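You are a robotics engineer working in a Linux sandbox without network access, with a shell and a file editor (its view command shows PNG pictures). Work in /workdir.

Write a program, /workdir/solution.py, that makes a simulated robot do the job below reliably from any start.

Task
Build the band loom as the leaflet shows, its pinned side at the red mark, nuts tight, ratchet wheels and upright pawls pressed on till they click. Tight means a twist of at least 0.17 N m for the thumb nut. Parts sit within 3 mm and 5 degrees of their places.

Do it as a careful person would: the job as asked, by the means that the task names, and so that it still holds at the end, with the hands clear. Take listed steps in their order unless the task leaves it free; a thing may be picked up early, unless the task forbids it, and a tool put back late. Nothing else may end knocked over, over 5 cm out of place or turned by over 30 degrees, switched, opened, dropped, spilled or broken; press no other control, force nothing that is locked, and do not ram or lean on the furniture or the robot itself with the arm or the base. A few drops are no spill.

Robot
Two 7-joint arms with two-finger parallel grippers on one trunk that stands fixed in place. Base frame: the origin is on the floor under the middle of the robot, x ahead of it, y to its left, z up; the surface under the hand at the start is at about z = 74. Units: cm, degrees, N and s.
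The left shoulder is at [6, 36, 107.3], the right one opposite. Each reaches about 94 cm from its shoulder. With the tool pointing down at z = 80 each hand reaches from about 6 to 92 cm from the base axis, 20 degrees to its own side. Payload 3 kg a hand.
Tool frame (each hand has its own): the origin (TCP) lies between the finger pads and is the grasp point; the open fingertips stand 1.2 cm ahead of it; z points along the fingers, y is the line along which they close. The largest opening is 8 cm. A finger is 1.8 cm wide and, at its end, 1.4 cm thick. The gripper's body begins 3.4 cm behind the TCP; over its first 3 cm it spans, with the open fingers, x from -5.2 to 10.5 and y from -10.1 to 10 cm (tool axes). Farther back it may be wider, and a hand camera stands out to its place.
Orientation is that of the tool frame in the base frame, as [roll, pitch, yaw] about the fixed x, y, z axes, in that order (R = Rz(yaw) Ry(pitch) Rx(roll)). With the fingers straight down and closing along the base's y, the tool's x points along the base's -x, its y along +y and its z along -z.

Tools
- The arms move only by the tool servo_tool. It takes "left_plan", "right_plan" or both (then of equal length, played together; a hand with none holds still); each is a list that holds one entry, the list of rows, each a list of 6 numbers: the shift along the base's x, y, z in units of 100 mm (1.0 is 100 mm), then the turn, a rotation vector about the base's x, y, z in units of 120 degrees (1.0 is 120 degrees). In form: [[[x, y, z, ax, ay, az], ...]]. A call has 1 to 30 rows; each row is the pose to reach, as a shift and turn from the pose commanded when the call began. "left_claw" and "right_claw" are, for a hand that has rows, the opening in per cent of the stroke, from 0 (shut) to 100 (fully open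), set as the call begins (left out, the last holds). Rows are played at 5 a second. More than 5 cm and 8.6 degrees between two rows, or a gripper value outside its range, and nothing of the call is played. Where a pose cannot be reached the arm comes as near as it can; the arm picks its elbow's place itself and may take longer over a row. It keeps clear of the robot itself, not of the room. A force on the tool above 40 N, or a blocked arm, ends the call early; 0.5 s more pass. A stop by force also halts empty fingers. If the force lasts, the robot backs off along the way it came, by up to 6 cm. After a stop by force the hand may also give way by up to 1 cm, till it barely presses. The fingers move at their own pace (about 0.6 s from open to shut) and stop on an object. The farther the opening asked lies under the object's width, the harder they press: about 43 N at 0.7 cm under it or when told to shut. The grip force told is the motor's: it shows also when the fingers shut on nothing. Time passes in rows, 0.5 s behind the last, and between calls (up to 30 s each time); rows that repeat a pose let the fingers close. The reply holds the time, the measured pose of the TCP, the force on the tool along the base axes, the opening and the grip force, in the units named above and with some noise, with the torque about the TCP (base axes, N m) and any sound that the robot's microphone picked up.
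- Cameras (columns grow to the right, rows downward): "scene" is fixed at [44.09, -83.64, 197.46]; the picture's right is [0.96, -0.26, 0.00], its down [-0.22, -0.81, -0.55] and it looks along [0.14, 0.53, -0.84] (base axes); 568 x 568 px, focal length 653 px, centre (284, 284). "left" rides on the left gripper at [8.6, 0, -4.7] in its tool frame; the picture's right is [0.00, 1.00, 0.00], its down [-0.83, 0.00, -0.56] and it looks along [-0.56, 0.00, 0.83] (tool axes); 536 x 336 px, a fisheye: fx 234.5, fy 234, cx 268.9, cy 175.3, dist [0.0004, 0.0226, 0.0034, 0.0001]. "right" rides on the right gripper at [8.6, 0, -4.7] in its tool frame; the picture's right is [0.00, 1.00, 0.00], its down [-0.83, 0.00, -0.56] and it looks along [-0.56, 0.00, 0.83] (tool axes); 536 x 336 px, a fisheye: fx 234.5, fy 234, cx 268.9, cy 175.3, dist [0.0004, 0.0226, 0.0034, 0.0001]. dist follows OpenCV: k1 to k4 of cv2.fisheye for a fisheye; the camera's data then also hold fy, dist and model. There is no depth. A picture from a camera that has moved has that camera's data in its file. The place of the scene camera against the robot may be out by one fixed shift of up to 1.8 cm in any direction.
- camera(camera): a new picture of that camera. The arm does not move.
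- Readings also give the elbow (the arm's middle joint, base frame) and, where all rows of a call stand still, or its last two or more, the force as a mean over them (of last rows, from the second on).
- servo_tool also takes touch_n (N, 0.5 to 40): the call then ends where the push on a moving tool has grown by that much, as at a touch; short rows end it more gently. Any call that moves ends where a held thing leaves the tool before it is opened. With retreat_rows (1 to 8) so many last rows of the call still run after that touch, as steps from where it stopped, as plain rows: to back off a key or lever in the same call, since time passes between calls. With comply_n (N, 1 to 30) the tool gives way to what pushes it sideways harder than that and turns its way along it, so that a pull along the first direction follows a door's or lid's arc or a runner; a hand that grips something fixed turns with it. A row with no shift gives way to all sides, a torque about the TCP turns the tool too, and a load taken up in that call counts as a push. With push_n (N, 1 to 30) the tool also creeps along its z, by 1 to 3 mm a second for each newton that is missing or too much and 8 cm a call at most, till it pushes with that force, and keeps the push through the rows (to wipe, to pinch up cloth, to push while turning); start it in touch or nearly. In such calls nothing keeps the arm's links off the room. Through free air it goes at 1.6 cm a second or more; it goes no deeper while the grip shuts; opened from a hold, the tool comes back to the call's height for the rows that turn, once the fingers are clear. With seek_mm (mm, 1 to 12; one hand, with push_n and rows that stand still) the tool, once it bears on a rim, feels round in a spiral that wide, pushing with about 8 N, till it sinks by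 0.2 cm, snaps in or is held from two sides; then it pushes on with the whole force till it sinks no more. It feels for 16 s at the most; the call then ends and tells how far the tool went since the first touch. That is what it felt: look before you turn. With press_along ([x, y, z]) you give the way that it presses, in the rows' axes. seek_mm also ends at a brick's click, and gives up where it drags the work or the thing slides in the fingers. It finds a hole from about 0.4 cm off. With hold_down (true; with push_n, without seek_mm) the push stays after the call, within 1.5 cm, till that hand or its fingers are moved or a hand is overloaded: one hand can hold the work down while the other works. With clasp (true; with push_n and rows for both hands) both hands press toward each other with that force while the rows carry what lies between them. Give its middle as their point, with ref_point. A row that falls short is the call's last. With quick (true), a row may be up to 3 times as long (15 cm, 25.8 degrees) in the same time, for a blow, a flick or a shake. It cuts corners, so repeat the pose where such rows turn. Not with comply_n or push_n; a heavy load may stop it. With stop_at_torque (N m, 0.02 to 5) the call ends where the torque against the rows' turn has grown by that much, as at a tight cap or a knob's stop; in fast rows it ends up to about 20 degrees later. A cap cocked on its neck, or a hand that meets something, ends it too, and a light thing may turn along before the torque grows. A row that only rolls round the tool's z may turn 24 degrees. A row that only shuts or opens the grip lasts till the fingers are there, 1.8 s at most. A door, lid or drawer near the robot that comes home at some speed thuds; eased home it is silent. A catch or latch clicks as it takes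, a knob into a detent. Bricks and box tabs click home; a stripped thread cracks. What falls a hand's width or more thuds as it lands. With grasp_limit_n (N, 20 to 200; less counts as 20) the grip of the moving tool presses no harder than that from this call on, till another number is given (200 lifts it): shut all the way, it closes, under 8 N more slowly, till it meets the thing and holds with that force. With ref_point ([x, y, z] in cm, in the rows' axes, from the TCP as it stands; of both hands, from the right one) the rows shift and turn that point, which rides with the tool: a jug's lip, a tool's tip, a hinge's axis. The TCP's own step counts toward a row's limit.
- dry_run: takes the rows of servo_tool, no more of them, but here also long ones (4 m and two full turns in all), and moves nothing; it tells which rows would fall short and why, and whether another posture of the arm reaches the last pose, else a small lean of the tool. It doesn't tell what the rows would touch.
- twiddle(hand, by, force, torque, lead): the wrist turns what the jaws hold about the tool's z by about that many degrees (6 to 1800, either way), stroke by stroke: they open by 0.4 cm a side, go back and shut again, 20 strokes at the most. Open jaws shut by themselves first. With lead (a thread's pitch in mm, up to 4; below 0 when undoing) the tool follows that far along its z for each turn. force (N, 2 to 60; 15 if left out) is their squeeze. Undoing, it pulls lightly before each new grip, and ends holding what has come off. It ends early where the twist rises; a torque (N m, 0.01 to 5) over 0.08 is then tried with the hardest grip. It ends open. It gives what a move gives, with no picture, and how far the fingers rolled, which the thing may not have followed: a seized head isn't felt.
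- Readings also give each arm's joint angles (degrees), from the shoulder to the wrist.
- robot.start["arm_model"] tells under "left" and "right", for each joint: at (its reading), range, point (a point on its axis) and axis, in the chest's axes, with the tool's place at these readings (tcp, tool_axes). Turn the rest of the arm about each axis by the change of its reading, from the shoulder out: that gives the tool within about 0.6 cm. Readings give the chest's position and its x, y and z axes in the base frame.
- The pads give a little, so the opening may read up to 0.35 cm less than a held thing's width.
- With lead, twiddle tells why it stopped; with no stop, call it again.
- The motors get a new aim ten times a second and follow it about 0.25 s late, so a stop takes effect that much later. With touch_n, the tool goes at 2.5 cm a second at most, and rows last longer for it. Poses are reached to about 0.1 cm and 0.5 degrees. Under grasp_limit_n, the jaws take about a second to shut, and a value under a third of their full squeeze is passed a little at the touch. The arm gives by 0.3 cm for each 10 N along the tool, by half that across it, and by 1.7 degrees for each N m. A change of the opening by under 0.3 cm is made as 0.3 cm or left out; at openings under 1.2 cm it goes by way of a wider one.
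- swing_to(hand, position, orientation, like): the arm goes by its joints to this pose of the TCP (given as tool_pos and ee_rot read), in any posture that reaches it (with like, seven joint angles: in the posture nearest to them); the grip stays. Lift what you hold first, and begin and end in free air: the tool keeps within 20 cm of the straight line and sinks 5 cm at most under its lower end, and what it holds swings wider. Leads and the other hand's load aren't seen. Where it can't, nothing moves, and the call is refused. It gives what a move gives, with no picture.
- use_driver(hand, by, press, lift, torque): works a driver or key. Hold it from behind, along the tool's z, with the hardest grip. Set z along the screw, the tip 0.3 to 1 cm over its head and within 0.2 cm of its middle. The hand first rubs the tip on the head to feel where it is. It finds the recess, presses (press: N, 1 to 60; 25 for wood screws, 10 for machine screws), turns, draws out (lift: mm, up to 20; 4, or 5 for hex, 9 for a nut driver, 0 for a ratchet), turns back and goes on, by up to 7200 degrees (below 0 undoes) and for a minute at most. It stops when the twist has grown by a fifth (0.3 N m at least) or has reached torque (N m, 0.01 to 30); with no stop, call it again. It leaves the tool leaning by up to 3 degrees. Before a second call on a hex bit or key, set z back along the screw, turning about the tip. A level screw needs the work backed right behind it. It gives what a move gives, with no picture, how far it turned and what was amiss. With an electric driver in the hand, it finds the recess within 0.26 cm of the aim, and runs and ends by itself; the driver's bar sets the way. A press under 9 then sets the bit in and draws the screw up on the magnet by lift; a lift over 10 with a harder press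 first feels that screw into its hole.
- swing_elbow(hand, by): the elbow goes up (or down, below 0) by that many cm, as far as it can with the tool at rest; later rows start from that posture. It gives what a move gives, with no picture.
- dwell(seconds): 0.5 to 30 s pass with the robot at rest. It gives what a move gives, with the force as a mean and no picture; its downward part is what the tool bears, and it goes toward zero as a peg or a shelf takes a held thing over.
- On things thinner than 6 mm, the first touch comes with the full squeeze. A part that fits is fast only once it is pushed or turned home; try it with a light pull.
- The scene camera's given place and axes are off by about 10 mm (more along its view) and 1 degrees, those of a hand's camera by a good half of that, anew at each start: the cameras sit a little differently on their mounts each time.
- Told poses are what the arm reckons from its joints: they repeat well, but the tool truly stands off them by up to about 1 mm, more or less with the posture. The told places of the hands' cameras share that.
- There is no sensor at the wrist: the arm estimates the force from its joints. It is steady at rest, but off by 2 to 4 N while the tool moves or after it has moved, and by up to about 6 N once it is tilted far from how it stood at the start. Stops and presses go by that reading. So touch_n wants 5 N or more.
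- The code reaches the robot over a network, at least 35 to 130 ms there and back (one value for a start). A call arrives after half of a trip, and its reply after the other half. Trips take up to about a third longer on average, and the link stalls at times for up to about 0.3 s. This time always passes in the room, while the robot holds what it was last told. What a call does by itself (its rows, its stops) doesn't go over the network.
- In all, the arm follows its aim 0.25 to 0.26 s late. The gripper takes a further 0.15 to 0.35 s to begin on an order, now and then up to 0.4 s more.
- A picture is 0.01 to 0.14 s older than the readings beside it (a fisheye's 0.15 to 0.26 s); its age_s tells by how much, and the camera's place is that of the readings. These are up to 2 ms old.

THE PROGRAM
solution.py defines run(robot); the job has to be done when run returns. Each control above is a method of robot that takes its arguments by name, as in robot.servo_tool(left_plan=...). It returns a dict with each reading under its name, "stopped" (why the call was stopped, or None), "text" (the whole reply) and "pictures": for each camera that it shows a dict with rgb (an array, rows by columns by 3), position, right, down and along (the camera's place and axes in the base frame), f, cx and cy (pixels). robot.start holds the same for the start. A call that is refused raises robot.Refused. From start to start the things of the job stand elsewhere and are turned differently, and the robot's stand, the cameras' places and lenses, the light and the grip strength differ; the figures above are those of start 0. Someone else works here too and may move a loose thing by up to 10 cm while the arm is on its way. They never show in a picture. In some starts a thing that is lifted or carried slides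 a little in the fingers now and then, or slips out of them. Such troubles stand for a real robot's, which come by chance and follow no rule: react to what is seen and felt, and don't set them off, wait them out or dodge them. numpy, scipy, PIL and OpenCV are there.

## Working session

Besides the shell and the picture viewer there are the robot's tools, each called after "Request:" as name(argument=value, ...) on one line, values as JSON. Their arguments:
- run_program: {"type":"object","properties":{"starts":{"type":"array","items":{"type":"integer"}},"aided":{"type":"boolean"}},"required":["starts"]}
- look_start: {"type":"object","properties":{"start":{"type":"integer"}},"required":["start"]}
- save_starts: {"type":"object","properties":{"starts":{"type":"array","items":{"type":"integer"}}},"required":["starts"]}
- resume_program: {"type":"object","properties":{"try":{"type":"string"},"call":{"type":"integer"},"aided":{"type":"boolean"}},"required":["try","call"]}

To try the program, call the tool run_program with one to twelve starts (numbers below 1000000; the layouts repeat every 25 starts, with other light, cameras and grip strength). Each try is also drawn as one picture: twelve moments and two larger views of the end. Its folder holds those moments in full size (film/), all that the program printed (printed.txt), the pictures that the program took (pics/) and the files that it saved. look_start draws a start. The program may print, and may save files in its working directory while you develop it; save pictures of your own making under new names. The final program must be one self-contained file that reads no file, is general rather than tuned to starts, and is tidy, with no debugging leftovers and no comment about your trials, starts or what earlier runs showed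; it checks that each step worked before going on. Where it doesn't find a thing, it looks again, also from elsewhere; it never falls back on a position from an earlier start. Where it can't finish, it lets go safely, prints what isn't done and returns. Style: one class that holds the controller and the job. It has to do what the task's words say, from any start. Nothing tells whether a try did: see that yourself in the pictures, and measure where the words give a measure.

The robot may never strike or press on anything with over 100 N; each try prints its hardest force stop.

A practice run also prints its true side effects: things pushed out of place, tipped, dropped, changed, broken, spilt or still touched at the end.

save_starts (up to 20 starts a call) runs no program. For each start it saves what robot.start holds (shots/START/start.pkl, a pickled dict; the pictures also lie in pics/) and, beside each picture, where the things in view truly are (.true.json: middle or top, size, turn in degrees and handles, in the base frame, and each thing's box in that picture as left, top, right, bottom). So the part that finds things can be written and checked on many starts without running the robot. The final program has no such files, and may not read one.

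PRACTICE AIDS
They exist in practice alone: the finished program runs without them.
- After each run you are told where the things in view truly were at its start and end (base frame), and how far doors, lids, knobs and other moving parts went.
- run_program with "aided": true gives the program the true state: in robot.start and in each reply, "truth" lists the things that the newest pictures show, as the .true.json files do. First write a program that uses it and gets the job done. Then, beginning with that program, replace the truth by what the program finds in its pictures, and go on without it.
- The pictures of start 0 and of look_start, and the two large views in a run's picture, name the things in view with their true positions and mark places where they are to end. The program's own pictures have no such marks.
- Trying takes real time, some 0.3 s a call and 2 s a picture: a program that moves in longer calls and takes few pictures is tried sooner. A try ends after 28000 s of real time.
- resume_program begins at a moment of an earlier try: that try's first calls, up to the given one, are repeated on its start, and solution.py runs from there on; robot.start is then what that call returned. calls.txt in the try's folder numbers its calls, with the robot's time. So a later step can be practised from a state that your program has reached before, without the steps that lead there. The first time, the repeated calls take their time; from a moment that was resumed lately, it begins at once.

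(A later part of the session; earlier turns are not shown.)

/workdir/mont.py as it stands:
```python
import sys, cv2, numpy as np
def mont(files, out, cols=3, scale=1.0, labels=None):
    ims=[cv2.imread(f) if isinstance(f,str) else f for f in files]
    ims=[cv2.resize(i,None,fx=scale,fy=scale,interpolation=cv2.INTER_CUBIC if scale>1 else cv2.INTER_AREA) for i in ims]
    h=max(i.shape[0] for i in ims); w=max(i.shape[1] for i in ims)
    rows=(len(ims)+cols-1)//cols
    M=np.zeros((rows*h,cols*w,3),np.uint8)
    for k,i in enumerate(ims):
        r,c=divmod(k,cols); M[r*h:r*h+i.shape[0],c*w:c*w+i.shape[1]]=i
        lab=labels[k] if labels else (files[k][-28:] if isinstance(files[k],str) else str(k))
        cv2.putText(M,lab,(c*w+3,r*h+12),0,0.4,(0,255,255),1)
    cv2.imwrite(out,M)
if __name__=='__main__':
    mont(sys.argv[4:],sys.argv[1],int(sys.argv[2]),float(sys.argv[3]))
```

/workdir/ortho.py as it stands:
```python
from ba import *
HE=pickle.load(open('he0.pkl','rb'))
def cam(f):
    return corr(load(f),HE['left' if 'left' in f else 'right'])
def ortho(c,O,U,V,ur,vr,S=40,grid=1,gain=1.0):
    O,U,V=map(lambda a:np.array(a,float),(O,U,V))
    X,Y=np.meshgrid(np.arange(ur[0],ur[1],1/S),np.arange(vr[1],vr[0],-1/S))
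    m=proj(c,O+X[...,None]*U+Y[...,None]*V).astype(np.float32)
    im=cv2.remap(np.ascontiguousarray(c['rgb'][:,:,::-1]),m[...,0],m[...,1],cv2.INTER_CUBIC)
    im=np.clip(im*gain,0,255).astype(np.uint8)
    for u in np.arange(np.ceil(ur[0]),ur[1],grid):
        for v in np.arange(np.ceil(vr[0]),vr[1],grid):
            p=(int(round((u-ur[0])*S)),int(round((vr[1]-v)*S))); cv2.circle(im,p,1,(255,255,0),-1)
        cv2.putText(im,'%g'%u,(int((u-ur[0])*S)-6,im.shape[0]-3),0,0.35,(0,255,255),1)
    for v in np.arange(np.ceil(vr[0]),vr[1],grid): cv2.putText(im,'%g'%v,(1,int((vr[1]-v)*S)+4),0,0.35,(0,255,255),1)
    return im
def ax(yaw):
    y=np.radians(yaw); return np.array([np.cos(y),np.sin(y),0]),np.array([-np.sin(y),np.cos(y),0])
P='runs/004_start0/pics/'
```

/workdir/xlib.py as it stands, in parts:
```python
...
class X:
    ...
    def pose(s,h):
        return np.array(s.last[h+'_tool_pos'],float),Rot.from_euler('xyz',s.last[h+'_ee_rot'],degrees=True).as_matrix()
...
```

View /workdir/v/a.png

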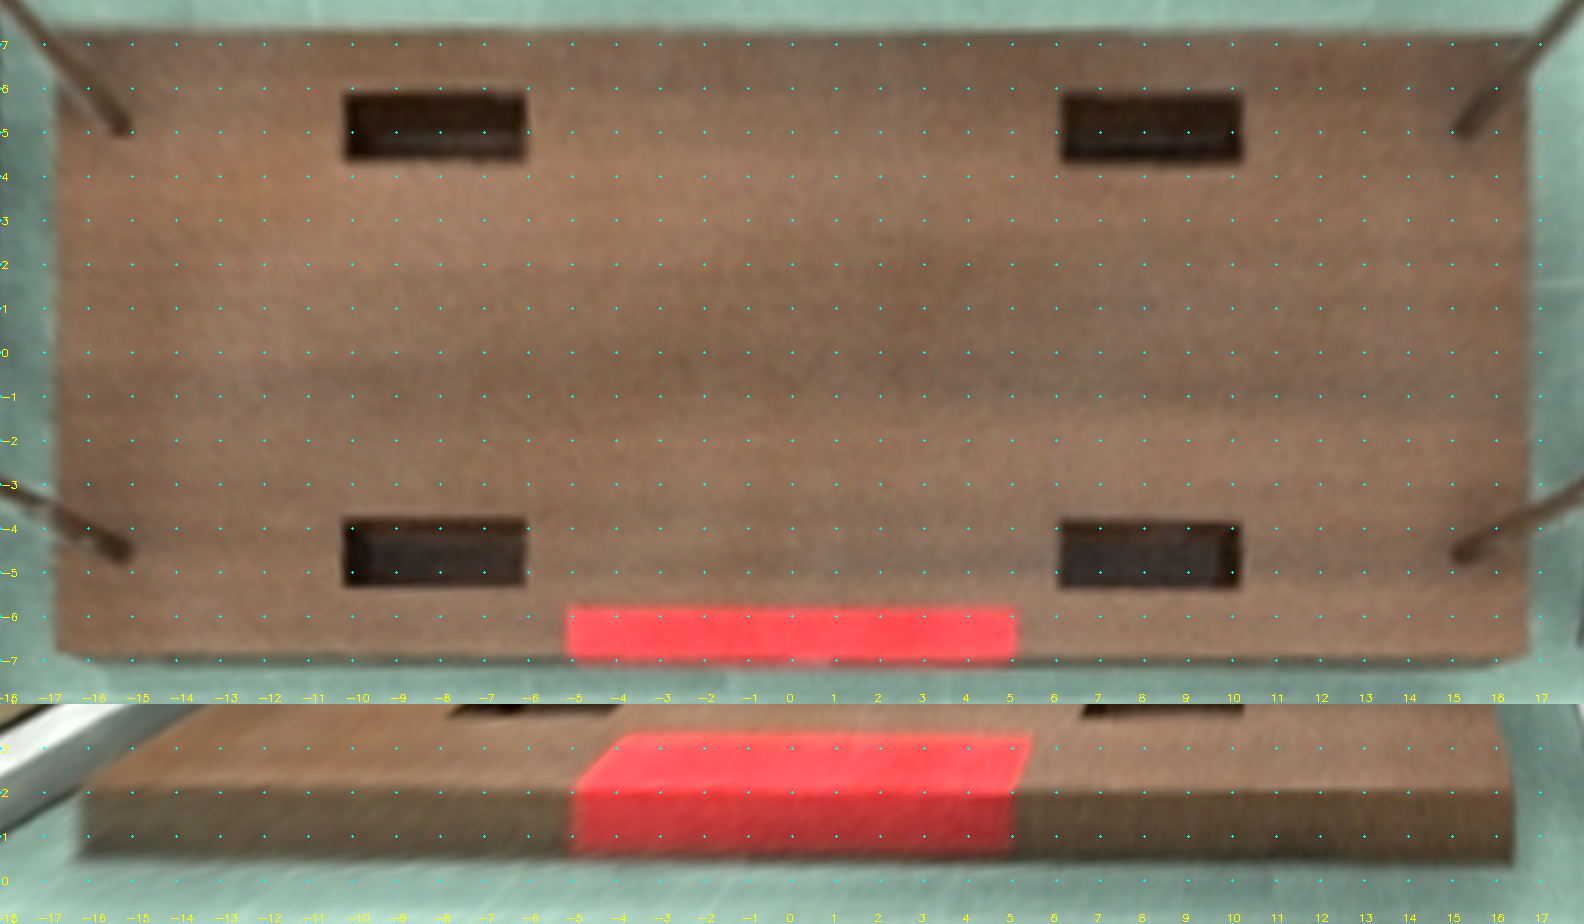

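```bash
cd /workdir; python3 -c "
from ortho import *
U,V=ax(-1)
C=np.array([72.3,11.2,74.4])
ims=[]
for f in ('085','083'):
  ims.append(ortho(cam(P+f+'_left.png'),C-V*0.2,U,(0,0,1),(-15,15),(-1,11.5),S=50,gain=1.0))
for f in ('068',):
  ims.append(ortho(cam(P+f+'_left.png'),C+(0,0,9.9),U,V,(-15,15),(-2,9),S=50,gain=1.0))
cv2.imwrite('v/a.png',np.vstack(ims))
"
```

```text
(no output)
```

View /workdir/v/a.png

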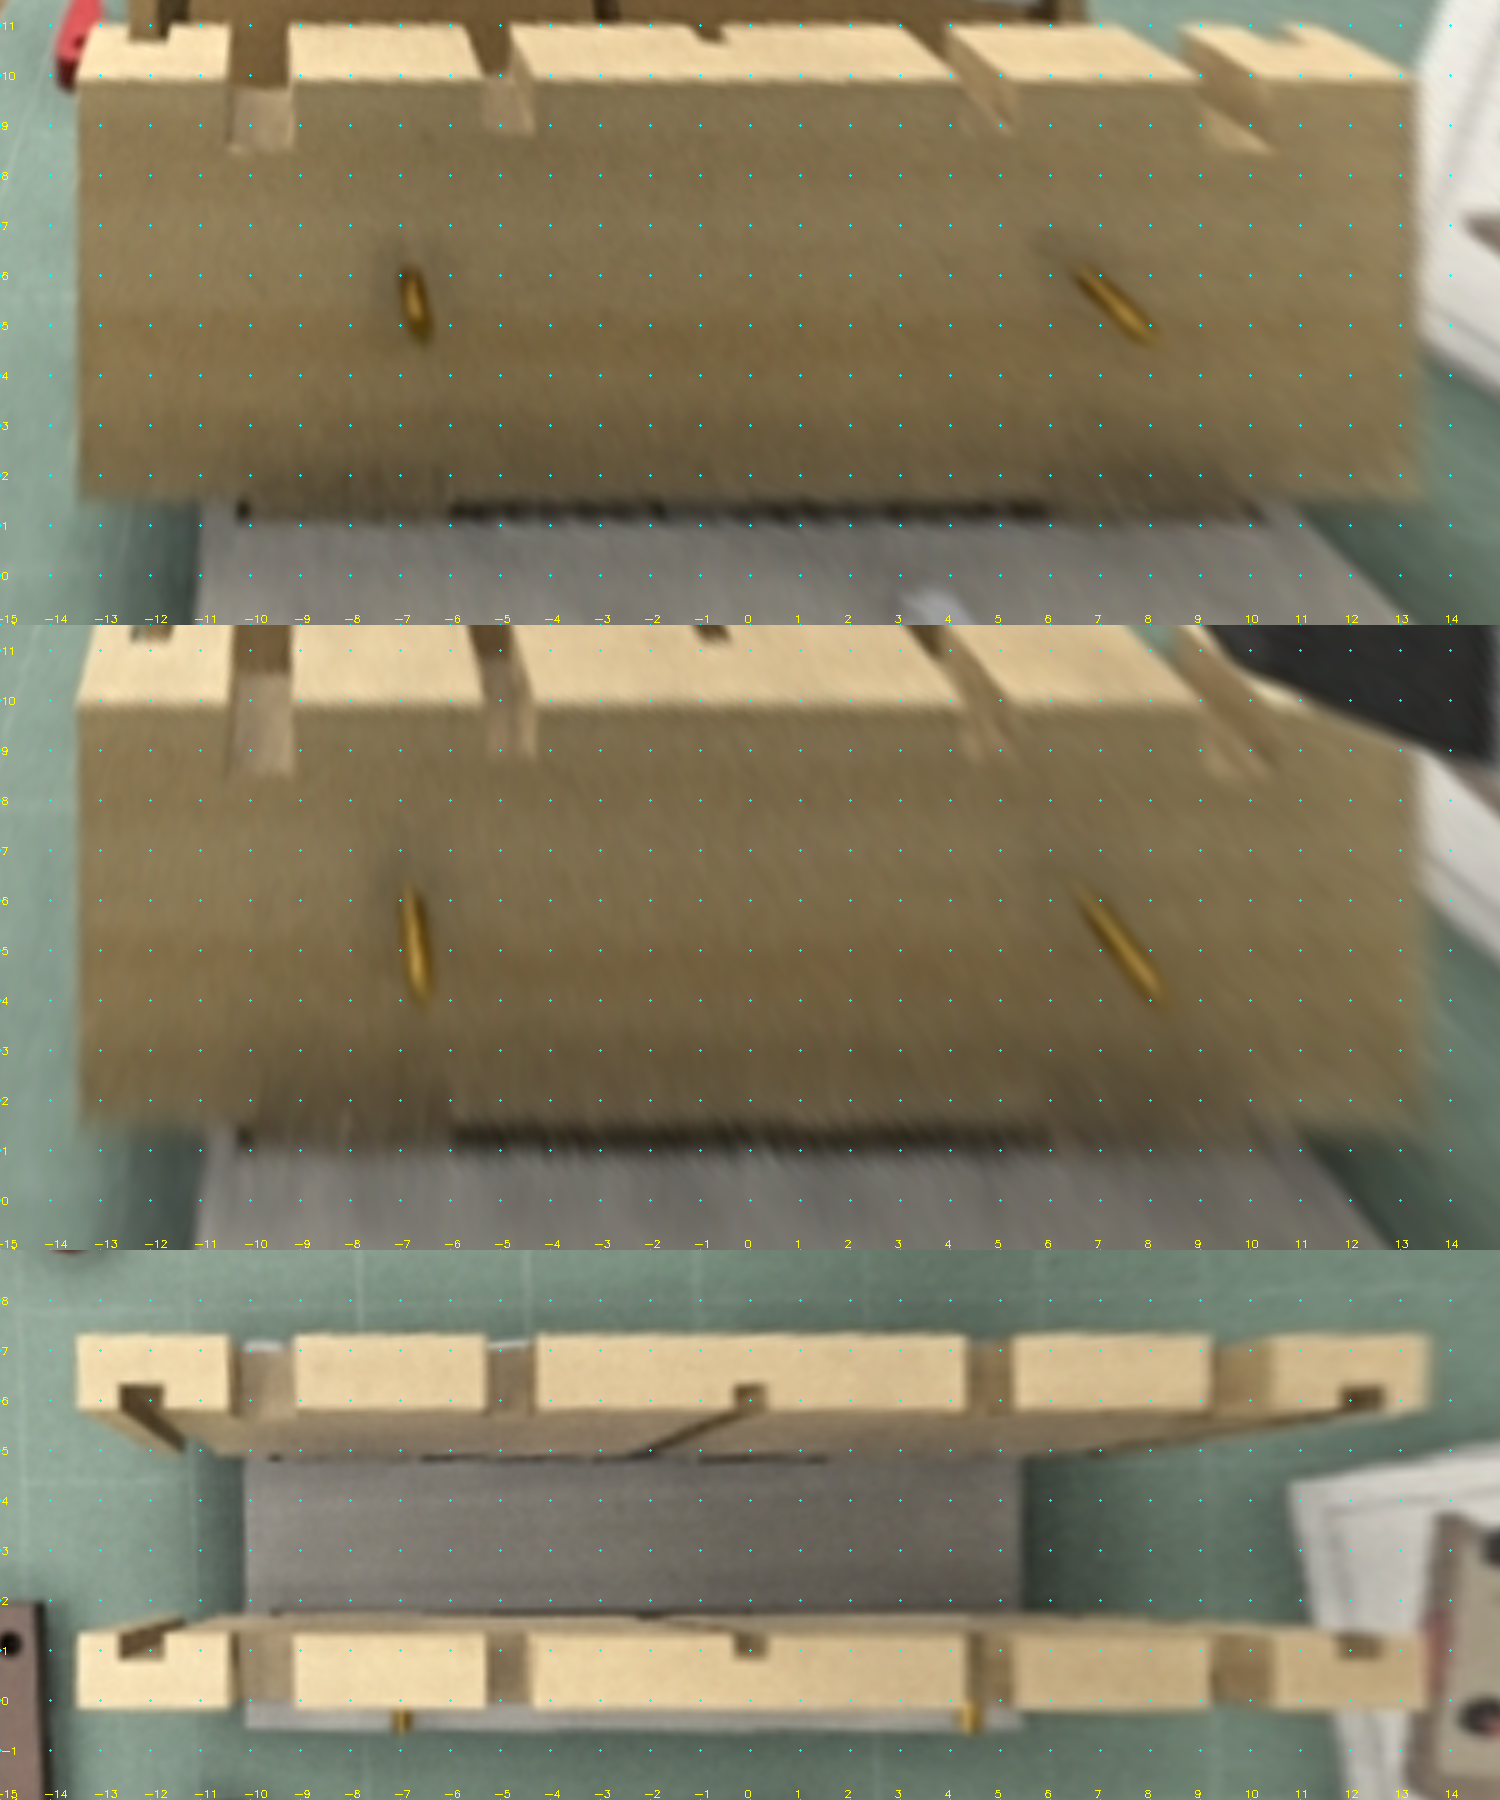

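```bash
cd /workdir; cat > e3.py <<'E'
def run(robot):
    x=X(robot); h='right'
    p0,R0=x.pose(h)
    def mv(d,rv=(0,0,0),n=1,hold=0,**kw):
        rows=[list(np.r_[np.array(d)/10,np.array(rv)/120]*min(1,(i+1)/n)) for i in range(n+hold)]
        r=robot.servo_tool(right_plan=[rows],**kw); x.last=r
        x.c=x.c+d; x.C=Rot.from_rotvec(rv,degrees=True).as_matrix()@x.C
        p,R=x.pose(h)
        print(r['t'],d,rv,n,hold,'err',(p-x.c).round(2),Rot.from_matrix(R@x.C.T).as_rotvec(degrees=True).round(2),r['right_force'],r.get('right_mean force'),r['right_wrist_torque'])
        return r
    x.c=p0.copy(); x.C=R0
    for i in range(3): mv((0,0,0))
    mv((10,5,-10),n=4)
    for i in range(3): mv((0,0,0))
    for i in range(2):
        r=robot.dwell(seconds=1); x.last=r; print('dwell',(x.pose(h)[0]-x.c).round(2),r['right_force'])
    for i in range(8): mv((0.03,0,0))
    for i in range(8): mv((0,-0.02,0))
    for i in range(6): mv((0,0,-0.5),n=2)
    for i in range(6): mv((0,0,0),rv=(0,0,0.2))
    for i in range(3): mv((0,0,1),n=5,hold=3)
    for i in range(3): mv((0,0,-1),n=1,hold=0,touch_n=6)
    for i in range(3): mv((0,0,0),claw=None) if 0 else mv((0,0,0),right_claw=50+10*i)
    mv((0,5,0),rv=(0,0,45),n=6)
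    for i in range(4): 
        r=robot.camera(camera='right'); print(r['t'],r['right_tool_pos'],r['right_ee_rot'],r['pictures']['right']['position'],r['pictures']['right']['along'],r['pictures']['right']['age_s'])
    mv((0,0,0),rv=(0,0,45),n=2)
    mv((0,0,0),rv=(0,0,-90),n=4)
    mv((0,0,0))
    print(robot.dry_run(right_plan=[[[3,0,-2,0,0,0]]]))
    print(robot.dry_run(right_plan=[[[1,0,-1,0,0,0]]]))
    print(x.last)
E
cat xlib.py e3.py > solution.py
```

```text
(no output)
```

Request:
run_program(starts=[0])

```text
start 0: the program crashed; ended at 48 s after 48 calls; force stops 0; side effects: none; picture: runs/005_start0/film.png
truly, at the start (base frame, cm): loom base middle [72.5, -10.0, 80.5], turned -90.0 degrees; pinned side panel middle [72.3, 11.2, 79.3], turned -1.0 degrees; plain side panel middle [72.4, 17.8, 79.3], turned 179.0 degrees; end board middle [77.9, 38.6, 76.9], turned -91.0 degrees; end board middle [77.8, 33.9, 76.9], turned -91.0 degrees; rigid heddle middle [77.7, 28.9, 82.2], turned -91.0 degrees; warp beam middle [70.6, -32.0, 76.9], turned -98.0 degrees; guide roller middle [69.6, -44.0, 76.9], turned -98.0 degrees; top rail middle [54.9, -3.0, 74.6], turned -89.0 degrees; cloth beam middle [69.8, -38.0, 76.9], turned -98.0 degrees; guide roller middle [68.9, -49.0, 76.9], turned -98.0 degrees; top rail middle [61.4, -9.1, 74.6], turned -86.0 degrees; ratchet wheel middle [86.9, -21.6, 75.1], turned -8.0 degrees; pawl middle [56.0, 25.8, 74.6], turned 6.0 degrees; ratchet wheel middle [88.0, -45.1, 75.1], turned -48.0 degrees; pawl middle [67.1, 33.0, 74.6], turned -54.0 degrees
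truly, at the end (base frame, cm): loom base middle [72.5, -10.0, 80.5], turned -90.0 degrees; pinned side panel middle [72.3, 11.2, 79.3], turned -1.0 degrees; plain side panel middle [72.4, 17.8, 79.3], turned 179.0 degrees; end board middle [77.9, 38.6, 76.9], turned -91.0 degrees; end board middle [77.8, 33.9, 76.9], turned -91.0 degrees; rigid heddle middle [77.7, 28.9, 82.2], turned -91.0 degrees; warp beam middle [70.6, -32.0, 76.9], turned -98.0 degrees; guide roller middle [69.6, -44.0, 76.9], turned -98.0 degrees; top rail middle [54.9, -3.0, 74.6], turned -89.0 degrees; cloth beam middle [69.8, -38.0, 76.9], turned -98.0 degrees; guide roller middle [68.9, -49.0, 76.9], turned -98.0 degrees; top rail middle [61.4, -9.1, 74.6], turned -86.0 degrees; ratchet wheel middle [86.9, -21.6, 75.1], turned -8.0 degrees; pawl middle [56.0, 25.8, 74.6], turned 6.0 degrees; ratchet wheel middle [88.0, -45.1, 75.1], turned -48.0 degrees; pawl middle [67.1, 33.0, 74.6], turned -54.0 degrees
0, 0, 0) 2 0 err [-0.   -0.   -0.02] [0. 0. 0.] [1.8, 1.0, 1.0] None [-0.01, 0.23, 0.19]
29.4 (0, 0, 0) (0, 0, 0.2) 1 0 err [ 0.01 -0.    0.01] [-0.   0.  -0.2] [1.9, 0.9, 0.8] None [-0.01, 0.22, 0.2]
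30.2 (0, 0, 0) (0, 0, 0.2) 1 0 err [ 0.01 -0.    0.01] [ 0.  -0.   0.2] [2.1, 1.1, 0.9] None [-0.06, 0.22, 0.2]
31.0 (0, 0, 0) (0, 0, 0.2) 1 0 err [ 0.01 -0.    0.01] [-0.  -0.  -0.1] [2.1, 1.1, 0.8] None [-0.05, 0.22, 0.2]
31.8 (0, 0, 0) (0, 0, 0.2) 1 0 err [ 0.01 -0.    0.01] [-0.  -0.  -0.3] [2.1, 1.1, 0.8] None [-0.04, 0.24, 0.2]
32.6 (0, 0, 0) (0, 0, 0.2) 1 0 err [ 0.01 -0.    0.01] [-0. -0.  0.] [1.9, 1.1, 0.7] None [-0.03, 0.23, 0.18]
33.4 (0, 0, 0) (0, 0, 0.2) 1 0 err [ 0.01 -0.    0.01] [-0.  -0.  -0.2] [1.9, 1.1, 0.7] None [-0.03, 0.24, 0.18]
35.6 (0, 0, 1) (0, 0, 0) 5 3 err [ 0.01 -0.02 -0.03] [-0.  -0.  -0.2] [1.4, 0.4, 0.2] [1.38, 0.41, 0.12] [-0.01, 0.05, -0.06]
37.8 (0, 0, 1) (0, 0, 0) 5 3 err [-0.04 -0.04 -0.04] [-0.  -0.  -0.2] [2.2, 0.4, 0.2] [2.23, 0.4, 0.22] [0.09, 0.18, -0.09]
40.0 (0, 0, 1) (0, 0, 0) 5 3 err [-0.01 -0.03 -0.03] [-0.  -0.  -0.2] [1.2, 0.3, 0.5] [1.26, 0.39, 0.46] [-0.02, 0.06, -0.14]
41.1 (0, 0, -1) (0, 0, 0) 1 0 err [-0.04 -0.03  0.  ] [-0.  -0.  -0.2] [1.4, 0.3, 1.1] None [0.0, 0.09, 0.17]
42.1 (0, 0, -1) (0, 0, 0) 1 0 err [-0.03 -0.01  0.07] [-0.  -0.  -0.2] [1.3, 0.2, 0.7] None [0.06, 0.04, 0.17]
43.1 (0, 0, -1) (0, 0, 0) 1 0 err [ 0.01  0.02 -0.01] [-0.  -0.  -0.2] [2.6, -0.8, 1.2] None [0.13, 0.21, 0.22]
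44.3 (0, 0, 0) (0, 0, 0) 1 0 err [ 0.01  0.02 -0.02] [-0.  -0.  -0.2] [2.6, -0.7, 1.2] [2.58, -0.76, 1.18] [0.11, 0.21, 0.2]
45.5 (0, 0, 0) (0, 0, 0) 1 0 err [ 0.01  0.02 -0.01] [-0.  -0.  -0.2] [2.4, -0.7, 1.1] [2.57, -0.78, 1.18] [0.12, 0.2, 0.22]
46.5 (0, 0, 0) (0, 0, 0) 1 0 err [ 0.01  0.02 -0.01] [-0.  -0.  -0.2] [2.7, -0.8, 1.2] [2.57, -0.8, 1.17] [0.14, 0.22, 0.21]
48.3 (0, 5, 0) (0, 0, 45) 6 0 err [ 0.05 -0.03  0.01] [-0.28 -0.01  0.3 ] [2.3, 0.1, 0.1] None [-0.05, 0.07, -0.03]
Traceback (most recent call last):
  File "solution.py", line 58, in run
    r=robot.camera(camera='right'); print(r['t'],r['right_tool_pos'],r['right_ee_rot'],r['pictures']['right']['position'],r['pictures']['right']['along'],r['pictures']['right']['age_s'])
                                          ~^^^^^
KeyError: 't'
```

```bash
cd /workdir; head -55 runs/005_start0/printed.txt | cut -c1-600
```

```text
1.3 (0, 0, 0) (0, 0, 0) 1 0 err [0. 0. 0.] [0. 0. 0.] [0.1, -0.1, 0.0] [0.05, 0.04, 0.0] [0.01, 0.02, -0.01]
2.1 (0, 0, 0) (0, 0, 0) 1 0 err [0. 0. 0.] [0. 0. 0.] [0.1, 0.0, 0.0] [0.07, 0.03, 0.01] [0.0, 0.01, 0.0]
2.9 (0, 0, 0) (0, 0, 0) 1 0 err [0. 0. 0.] [0. 0. 0.] [0.1, 0.1, 0.0] [0.07, 0.05, 0.01] [0.0, 0.02, -0.01]
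4.3 (10, 5, -10) (0, 0, 0) 4 0 err [ 0.01 -0.04  0.06] [ 0.   0.1 -0. ] [2.5, 0.4, 0.8] None [0.02, 0.18, -0.07]
5.1 (0, 0, 0) (0, 0, 0) 1 0 err [-0.01 -0.04 -0.02] [0. 0. 0.] [2.7, 0.3, 0.0] [2.83, 0.32, 0.1] [0.04, 0.21, -0.04]
5.9 (0, 0, 0) (0, 0, 0) 1 0 err [-0.02 -0.04 -0.02] [0. 0. 0.] [2.8, 0.3, 0.0] [2.79, 0.31, 0.11] [0.03, 0.22, -0.04]
6.7 (0, 0, 0) (0, 0, 0) 1 0 err [-0.02 -0.04 -0.02] [0. 0. 0.] [2.9, 0.3, 0.1] [2.79, 0.31, 0.12] [0.04, 0.22, -0.04]
dwell [-0.01 -0.04 -0.01] [2.7, 0.4, 0.1]
dwell [-0.01 -0.04 -0.01] [2.8, 0.3, 0.0]
10.7 (0.03, 0, 0) (0, 0, 0) 1 0 err [-0.05 -0.04 -0.02] [0. 0. 0.] [2.8, 0.2, 0.0] None [0.03, 0.21, -0.03]
11.4 (0.03, 0, 0) (0, 0, 0) 1 0 err [-0.07 -0.04 -0.01] [0. 0. 0.] [2.8, 0.2, 0.0] None [0.04, 0.21, -0.02]
12.2 (0.03, 0, 0) (0, 0, 0) 1 0 err [ 0.01 -0.01 -0.01] [ 0.  -0.   0.1] [2.8, 0.1, 0.2] None [0.07, 0.2, -0.01]
13.1 (0.03, 0, 0) (0, 0, 0) 1 0 err [-0.01 -0.03  0.  ] [0. 0. 0.] [3.0, 0.1, 0.1] None [0.09, 0.22, -0.02]
13.8 (0.03, 0, 0) (0, 0, 0) 1 0 err [ 0.04 -0.04 -0.01] [0. 0. 0.] [2.9, -0.1, -0.3] None [0.04, 0.21, -0.01]
14.7 (0.03, 0, 0) (0, 0, 0) 1 0 err [ 0.01 -0.04 -0.02] [0. 0. 0.] [2.8, -0.1, -0.1] None [0.05, 0.21, -0.01]
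15.4 (0.03, 0, 0) (0, 0, 0) 1 0 err [-0.02 -0.04 -0.01] [0. 0. 0.] [2.8, 0.0, -0.1] None [0.04, 0.2, 0.0]
16.2 (0.03, 0, 0) (0, 0, 0) 1 0 err [-0.05 -0.04 -0.01] [0. 0. 0.] [2.8, 0.0, 0.0] None [0.05, 0.18, -0.01]
17.0 (0, -0.02, 0) (0, 0, 0) 1 0 err [-0.05 -0.02 -0.01] [0. 0. 0.] [2.7, -0.1, -0.2] None [0.05, 0.18, -0.01]
17.8 (0, -0.02, 0) (0, 0, 0) 1 0 err [ 0.06 -0.02 -0.01] [0. 0. 0.] [2.6, 0.0, -0.2] None [0.01, 0.2, -0.01]
18.6 (0, -0.02, 0) (0, 0, 0) 1 0 err [ 0.05  0.   -0.01] [0. 0. 0.] [2.7, -0.1, -0.2] None [0.03, 0.21, -0.01]
19.4 (0, -0.02, 0) (0, 0, 0) 1 0 err [ 0.06  0.03 -0.01] [0. 0. 0.] [2.6, -0.1, -0.2] None [0.04, 0.21, 0.0]
20.2 (0, -0.02, 0) (0, 0, 0) 1 0 err [ 0.06  0.05 -0.01] [0. 0. 0.] [2.7, -0.1, -0.1] None [0.03, 0.22, 0.0]
21.0 (0, -0.02, 0) (0, 0, 0) 1 0 err [ 0.03 -0.06 -0.01] [0. 0. 0.] [2.7, 0.2, -0.1] None [0.04, 0.27, 0.01]
21.8 (0, -0.02, 0) (0, 0, 0) 1 0 err [ 0.03 -0.04  0.  ] [0. 0. 0.] [2.8, 0.0, 0.0] None [0.06, 0.28, 0.03]
22.6 (0, -0.02, 0) (0, 0, 0) 1 0 err [ 0.03 -0.02  0.  ] [0. 0. 0.] [2.8, 0.2, -0.1] None [0.04, 0.25, 0.01]
23.6 (0, 0, -0.5) (0, 0, 0) 2 0 err [ 0.03 -0.01  0.  ] [0. 0. 0.] [2.5, 0.2, 0.7] None [0.05, 0.23, 0.16]
24.6 (0, 0, -0.5) (0, 0, 0) 2 0 err [-0.   -0.03  0.02] [0. 0. 0.] [1.8, 0.4, 0.9] None [0.01, 0.18, 0.21]
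25.6 (0, 0, -0.5) (0, 0, 0) 2 0 err [-0.   -0.   -0.01] [0. 0. 0.] [1.6, -0.1, 0.8] None [-0.03, 0.21, 0.26]
26.6 (0, 0, -0.5) (0, 0, 0) 2 0 err [-0.01 -0.02  0.02] [0. 0. 0.] [1.9, 0.2, 0.5] None [-0.01, 0.2, 0.21]
27.6 (0, 0, -0.5) (0, 0, 0) 2 0 err [ 0.01 -0.   -0.02] [0. 0. 0.] [1.9, 0.5, 0.6] None [-0.01, 0.21, 0.22]
28.7 (0, 0, -0.5) (0, 0, 0) 2 0 err [-0.   -0.   -0.02] [0. 0. 0.] [1.8, 1.0, 1.0] None [-0.01, 0.23, 0.19]
29.4 (0, 0, 0) (0, 0, 0.2) 1 0 err [ 0.01 -0.    0.01] [-0.   0.  -0.2] [1.9, 0.9, 0.8] None [-0.01, 0.22, 0.2]
30.2 (0, 0, 0) (0, 0, 0.2) 1 0 err [ 0.01 -0.    0.01] [ 0.  -0.   0.2] [2.1, 1.1, 0.9] None [-0.06, 0.22, 0.2]
31.0 (0, 0, 0) (0, 0, 0.2) 1 0 err [ 0.01 -0.    0.01] [-0.  -0.  -0.1] [2.1, 1.1, 0.8] None [-0.05, 0.22, 0.2]
31.8 (0, 0, 0) (0, 0, 0.2) 1 0 err [ 0.01 -0.    0.01] [-0.  -0.  -0.3] [2.1, 1.1, 0.8] None [-0.04, 0.24, 0.2]
32.6 (0, 0, 0) (0, 0, 0.2) 1 0 err [ 0.01 -0.    0.01] [-0. -0.  0.] [1.9, 1.1, 0.7] None [-0.03, 0.23, 0.18]
33.4 (0, 0, 0) (0, 0, 0.2) 1 0 err [ 0.01 -0.    0.01] [-0.  -0.  -0.2] [1.9, 1.1, 0.7] None [-0.03, 0.24, 0.18]
35.6 (0, 0, 1) (0, 0, 0) 5 3 err [ 0.01 -0.02 -0.03] [-0.  -0.  -0.2] [1.4, 0.4, 0.2] [1.38, 0.41, 0.12] [-0.01, 0.05, -0.06]
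37.8 (0, 0, 1) (0, 0, 0) 5 3 err [-0.04 -0.04 -0.04] [-0.  -0.  -0.2] [2.2, 0.4, 0.2] [2.23, 0.4, 0.22] [0.09, 0.18, -0.09]
40.0 (0, 0, 1) (0, 0, 0) 5 3 err [-0.01 -0.03 -0.03] [-0.  -0.  -0.2] [1.2, 0.3, 0.5] [1.26, 0.39, 0.46] [-0.02, 0.06, -0.14]
41.1 (0, 0, -1) (0, 0, 0) 1 0 err [-0.04 -0.03  0.  ] [-0.  -0.  -0.2] [1.4, 0.3, 1.1] None [0.0, 0.09, 0.17]
42.1 (0, 0, -1) (0, 0, 0) 1 0 err [-0.03 -0.01  0.07] [-0.  -0.  -0.2] [1.3, 0.2, 0.7] None [0.06, 0.04, 0.17]
43.1 (0, 0, -1) (0, 0, 0) 1 0 err [ 0.01  0.02 -0.01] [-0.  -0.  -0.2] [2.6, -0.8, 1.2] None [0.13, 0.21, 0.22]
44.3 (0, 0, 0) (0, 0, 0) 1 0 err [ 0.01  0.02 -0.02] [-0.  -0.  -0.2] [2.6, -0.7, 1.2] [2.58, -0.76, 1.18] [0.11, 0.21, 0.2]
45.5 (0, 0, 0) (0, 0, 0) 1 0 err [ 0.01  0.02 -0.01] [-0.  -0.  -0.2] [2.4, -0.7, 1.1] [2.57, -0.78, 1.18] [0.12, 0.2, 0.22]
46.5 (0, 0, 0) (0, 0, 0) 1 0 err [ 0.01  0.02 -0.01] [-0.  -0.  -0.2] [2.7, -0.8, 1.2] [2.57, -0.8, 1.17] [0.14, 0.22, 0.21]
48.3 (0, 5, 0) (0, 0, 45) 6 0 err [ 0.05 -0.03  0.01] [-0.28 -0.01  0.3 ] [2.3, 0.1, 0.1] None [-0.05, 0.07, -0.03]
Traceback (most recent call last):
  File "solution.py", line 58, in run
    r=robot.camera(camera='right'); print(r['t'],r['right_tool_pos'],r['right_ee_rot'],r['pictures']['right']['position'],r['pictures']['right']['along'],r['pictures']['right']['age_s'])
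                                          ~^^^^^
```

```bash
cd /workdir; python3 -c "
from ortho import *
from mont import mont
U,V=ax(-98)
C=np.array([70.6,-32.0,76.9])
ims=[]
ims.append(ortho(cam(P+'020_right.png'),C,U,V,(-4,21),(-8,7),S=60,gain=1.0))
ims.append(ortho(cam(P+'025_right.png'),C-V*5.5,U,(0,0,1),(-4,21),(-4,2),S=60,gain=1.0))
cv2.imwrite('v/a.png',np.vstack(ims))
U,V=ax(-91); C=np.array([77.7,28.9,74.4])
a=ortho(cam(P+'095_left.png'),C-U*0.3,V,(0,0,1),(-6,6),(-1,17),S=45,gain=1.5)
b=ortho(cam(P+'085_left.png'),C+U*0.3,V,(0,0,1),(-6,6),(-1,17),S=45,gain=1.5)
c=ortho(cam(P+'093_left.png'),C+(0,0,5),U,V,(-12,3),(-9,9),S=45,gain=1.0)
U,V=ax(-1)
d=ortho(cam(P+'090_left.png'),np.array([72.4,17.05,74.4]),U,(0,0,1),(-15,15),(-1,11),S=45,gain=1.5)
top=np.hstack([a,b,c]); d=np.pad(d,((0,0),(0,top.shape[1]-d.shape[1]),(0,0)))
cv2.imwrite('v/b.png',np.vstack([top,d]))
"
```

```text
(no output)
```

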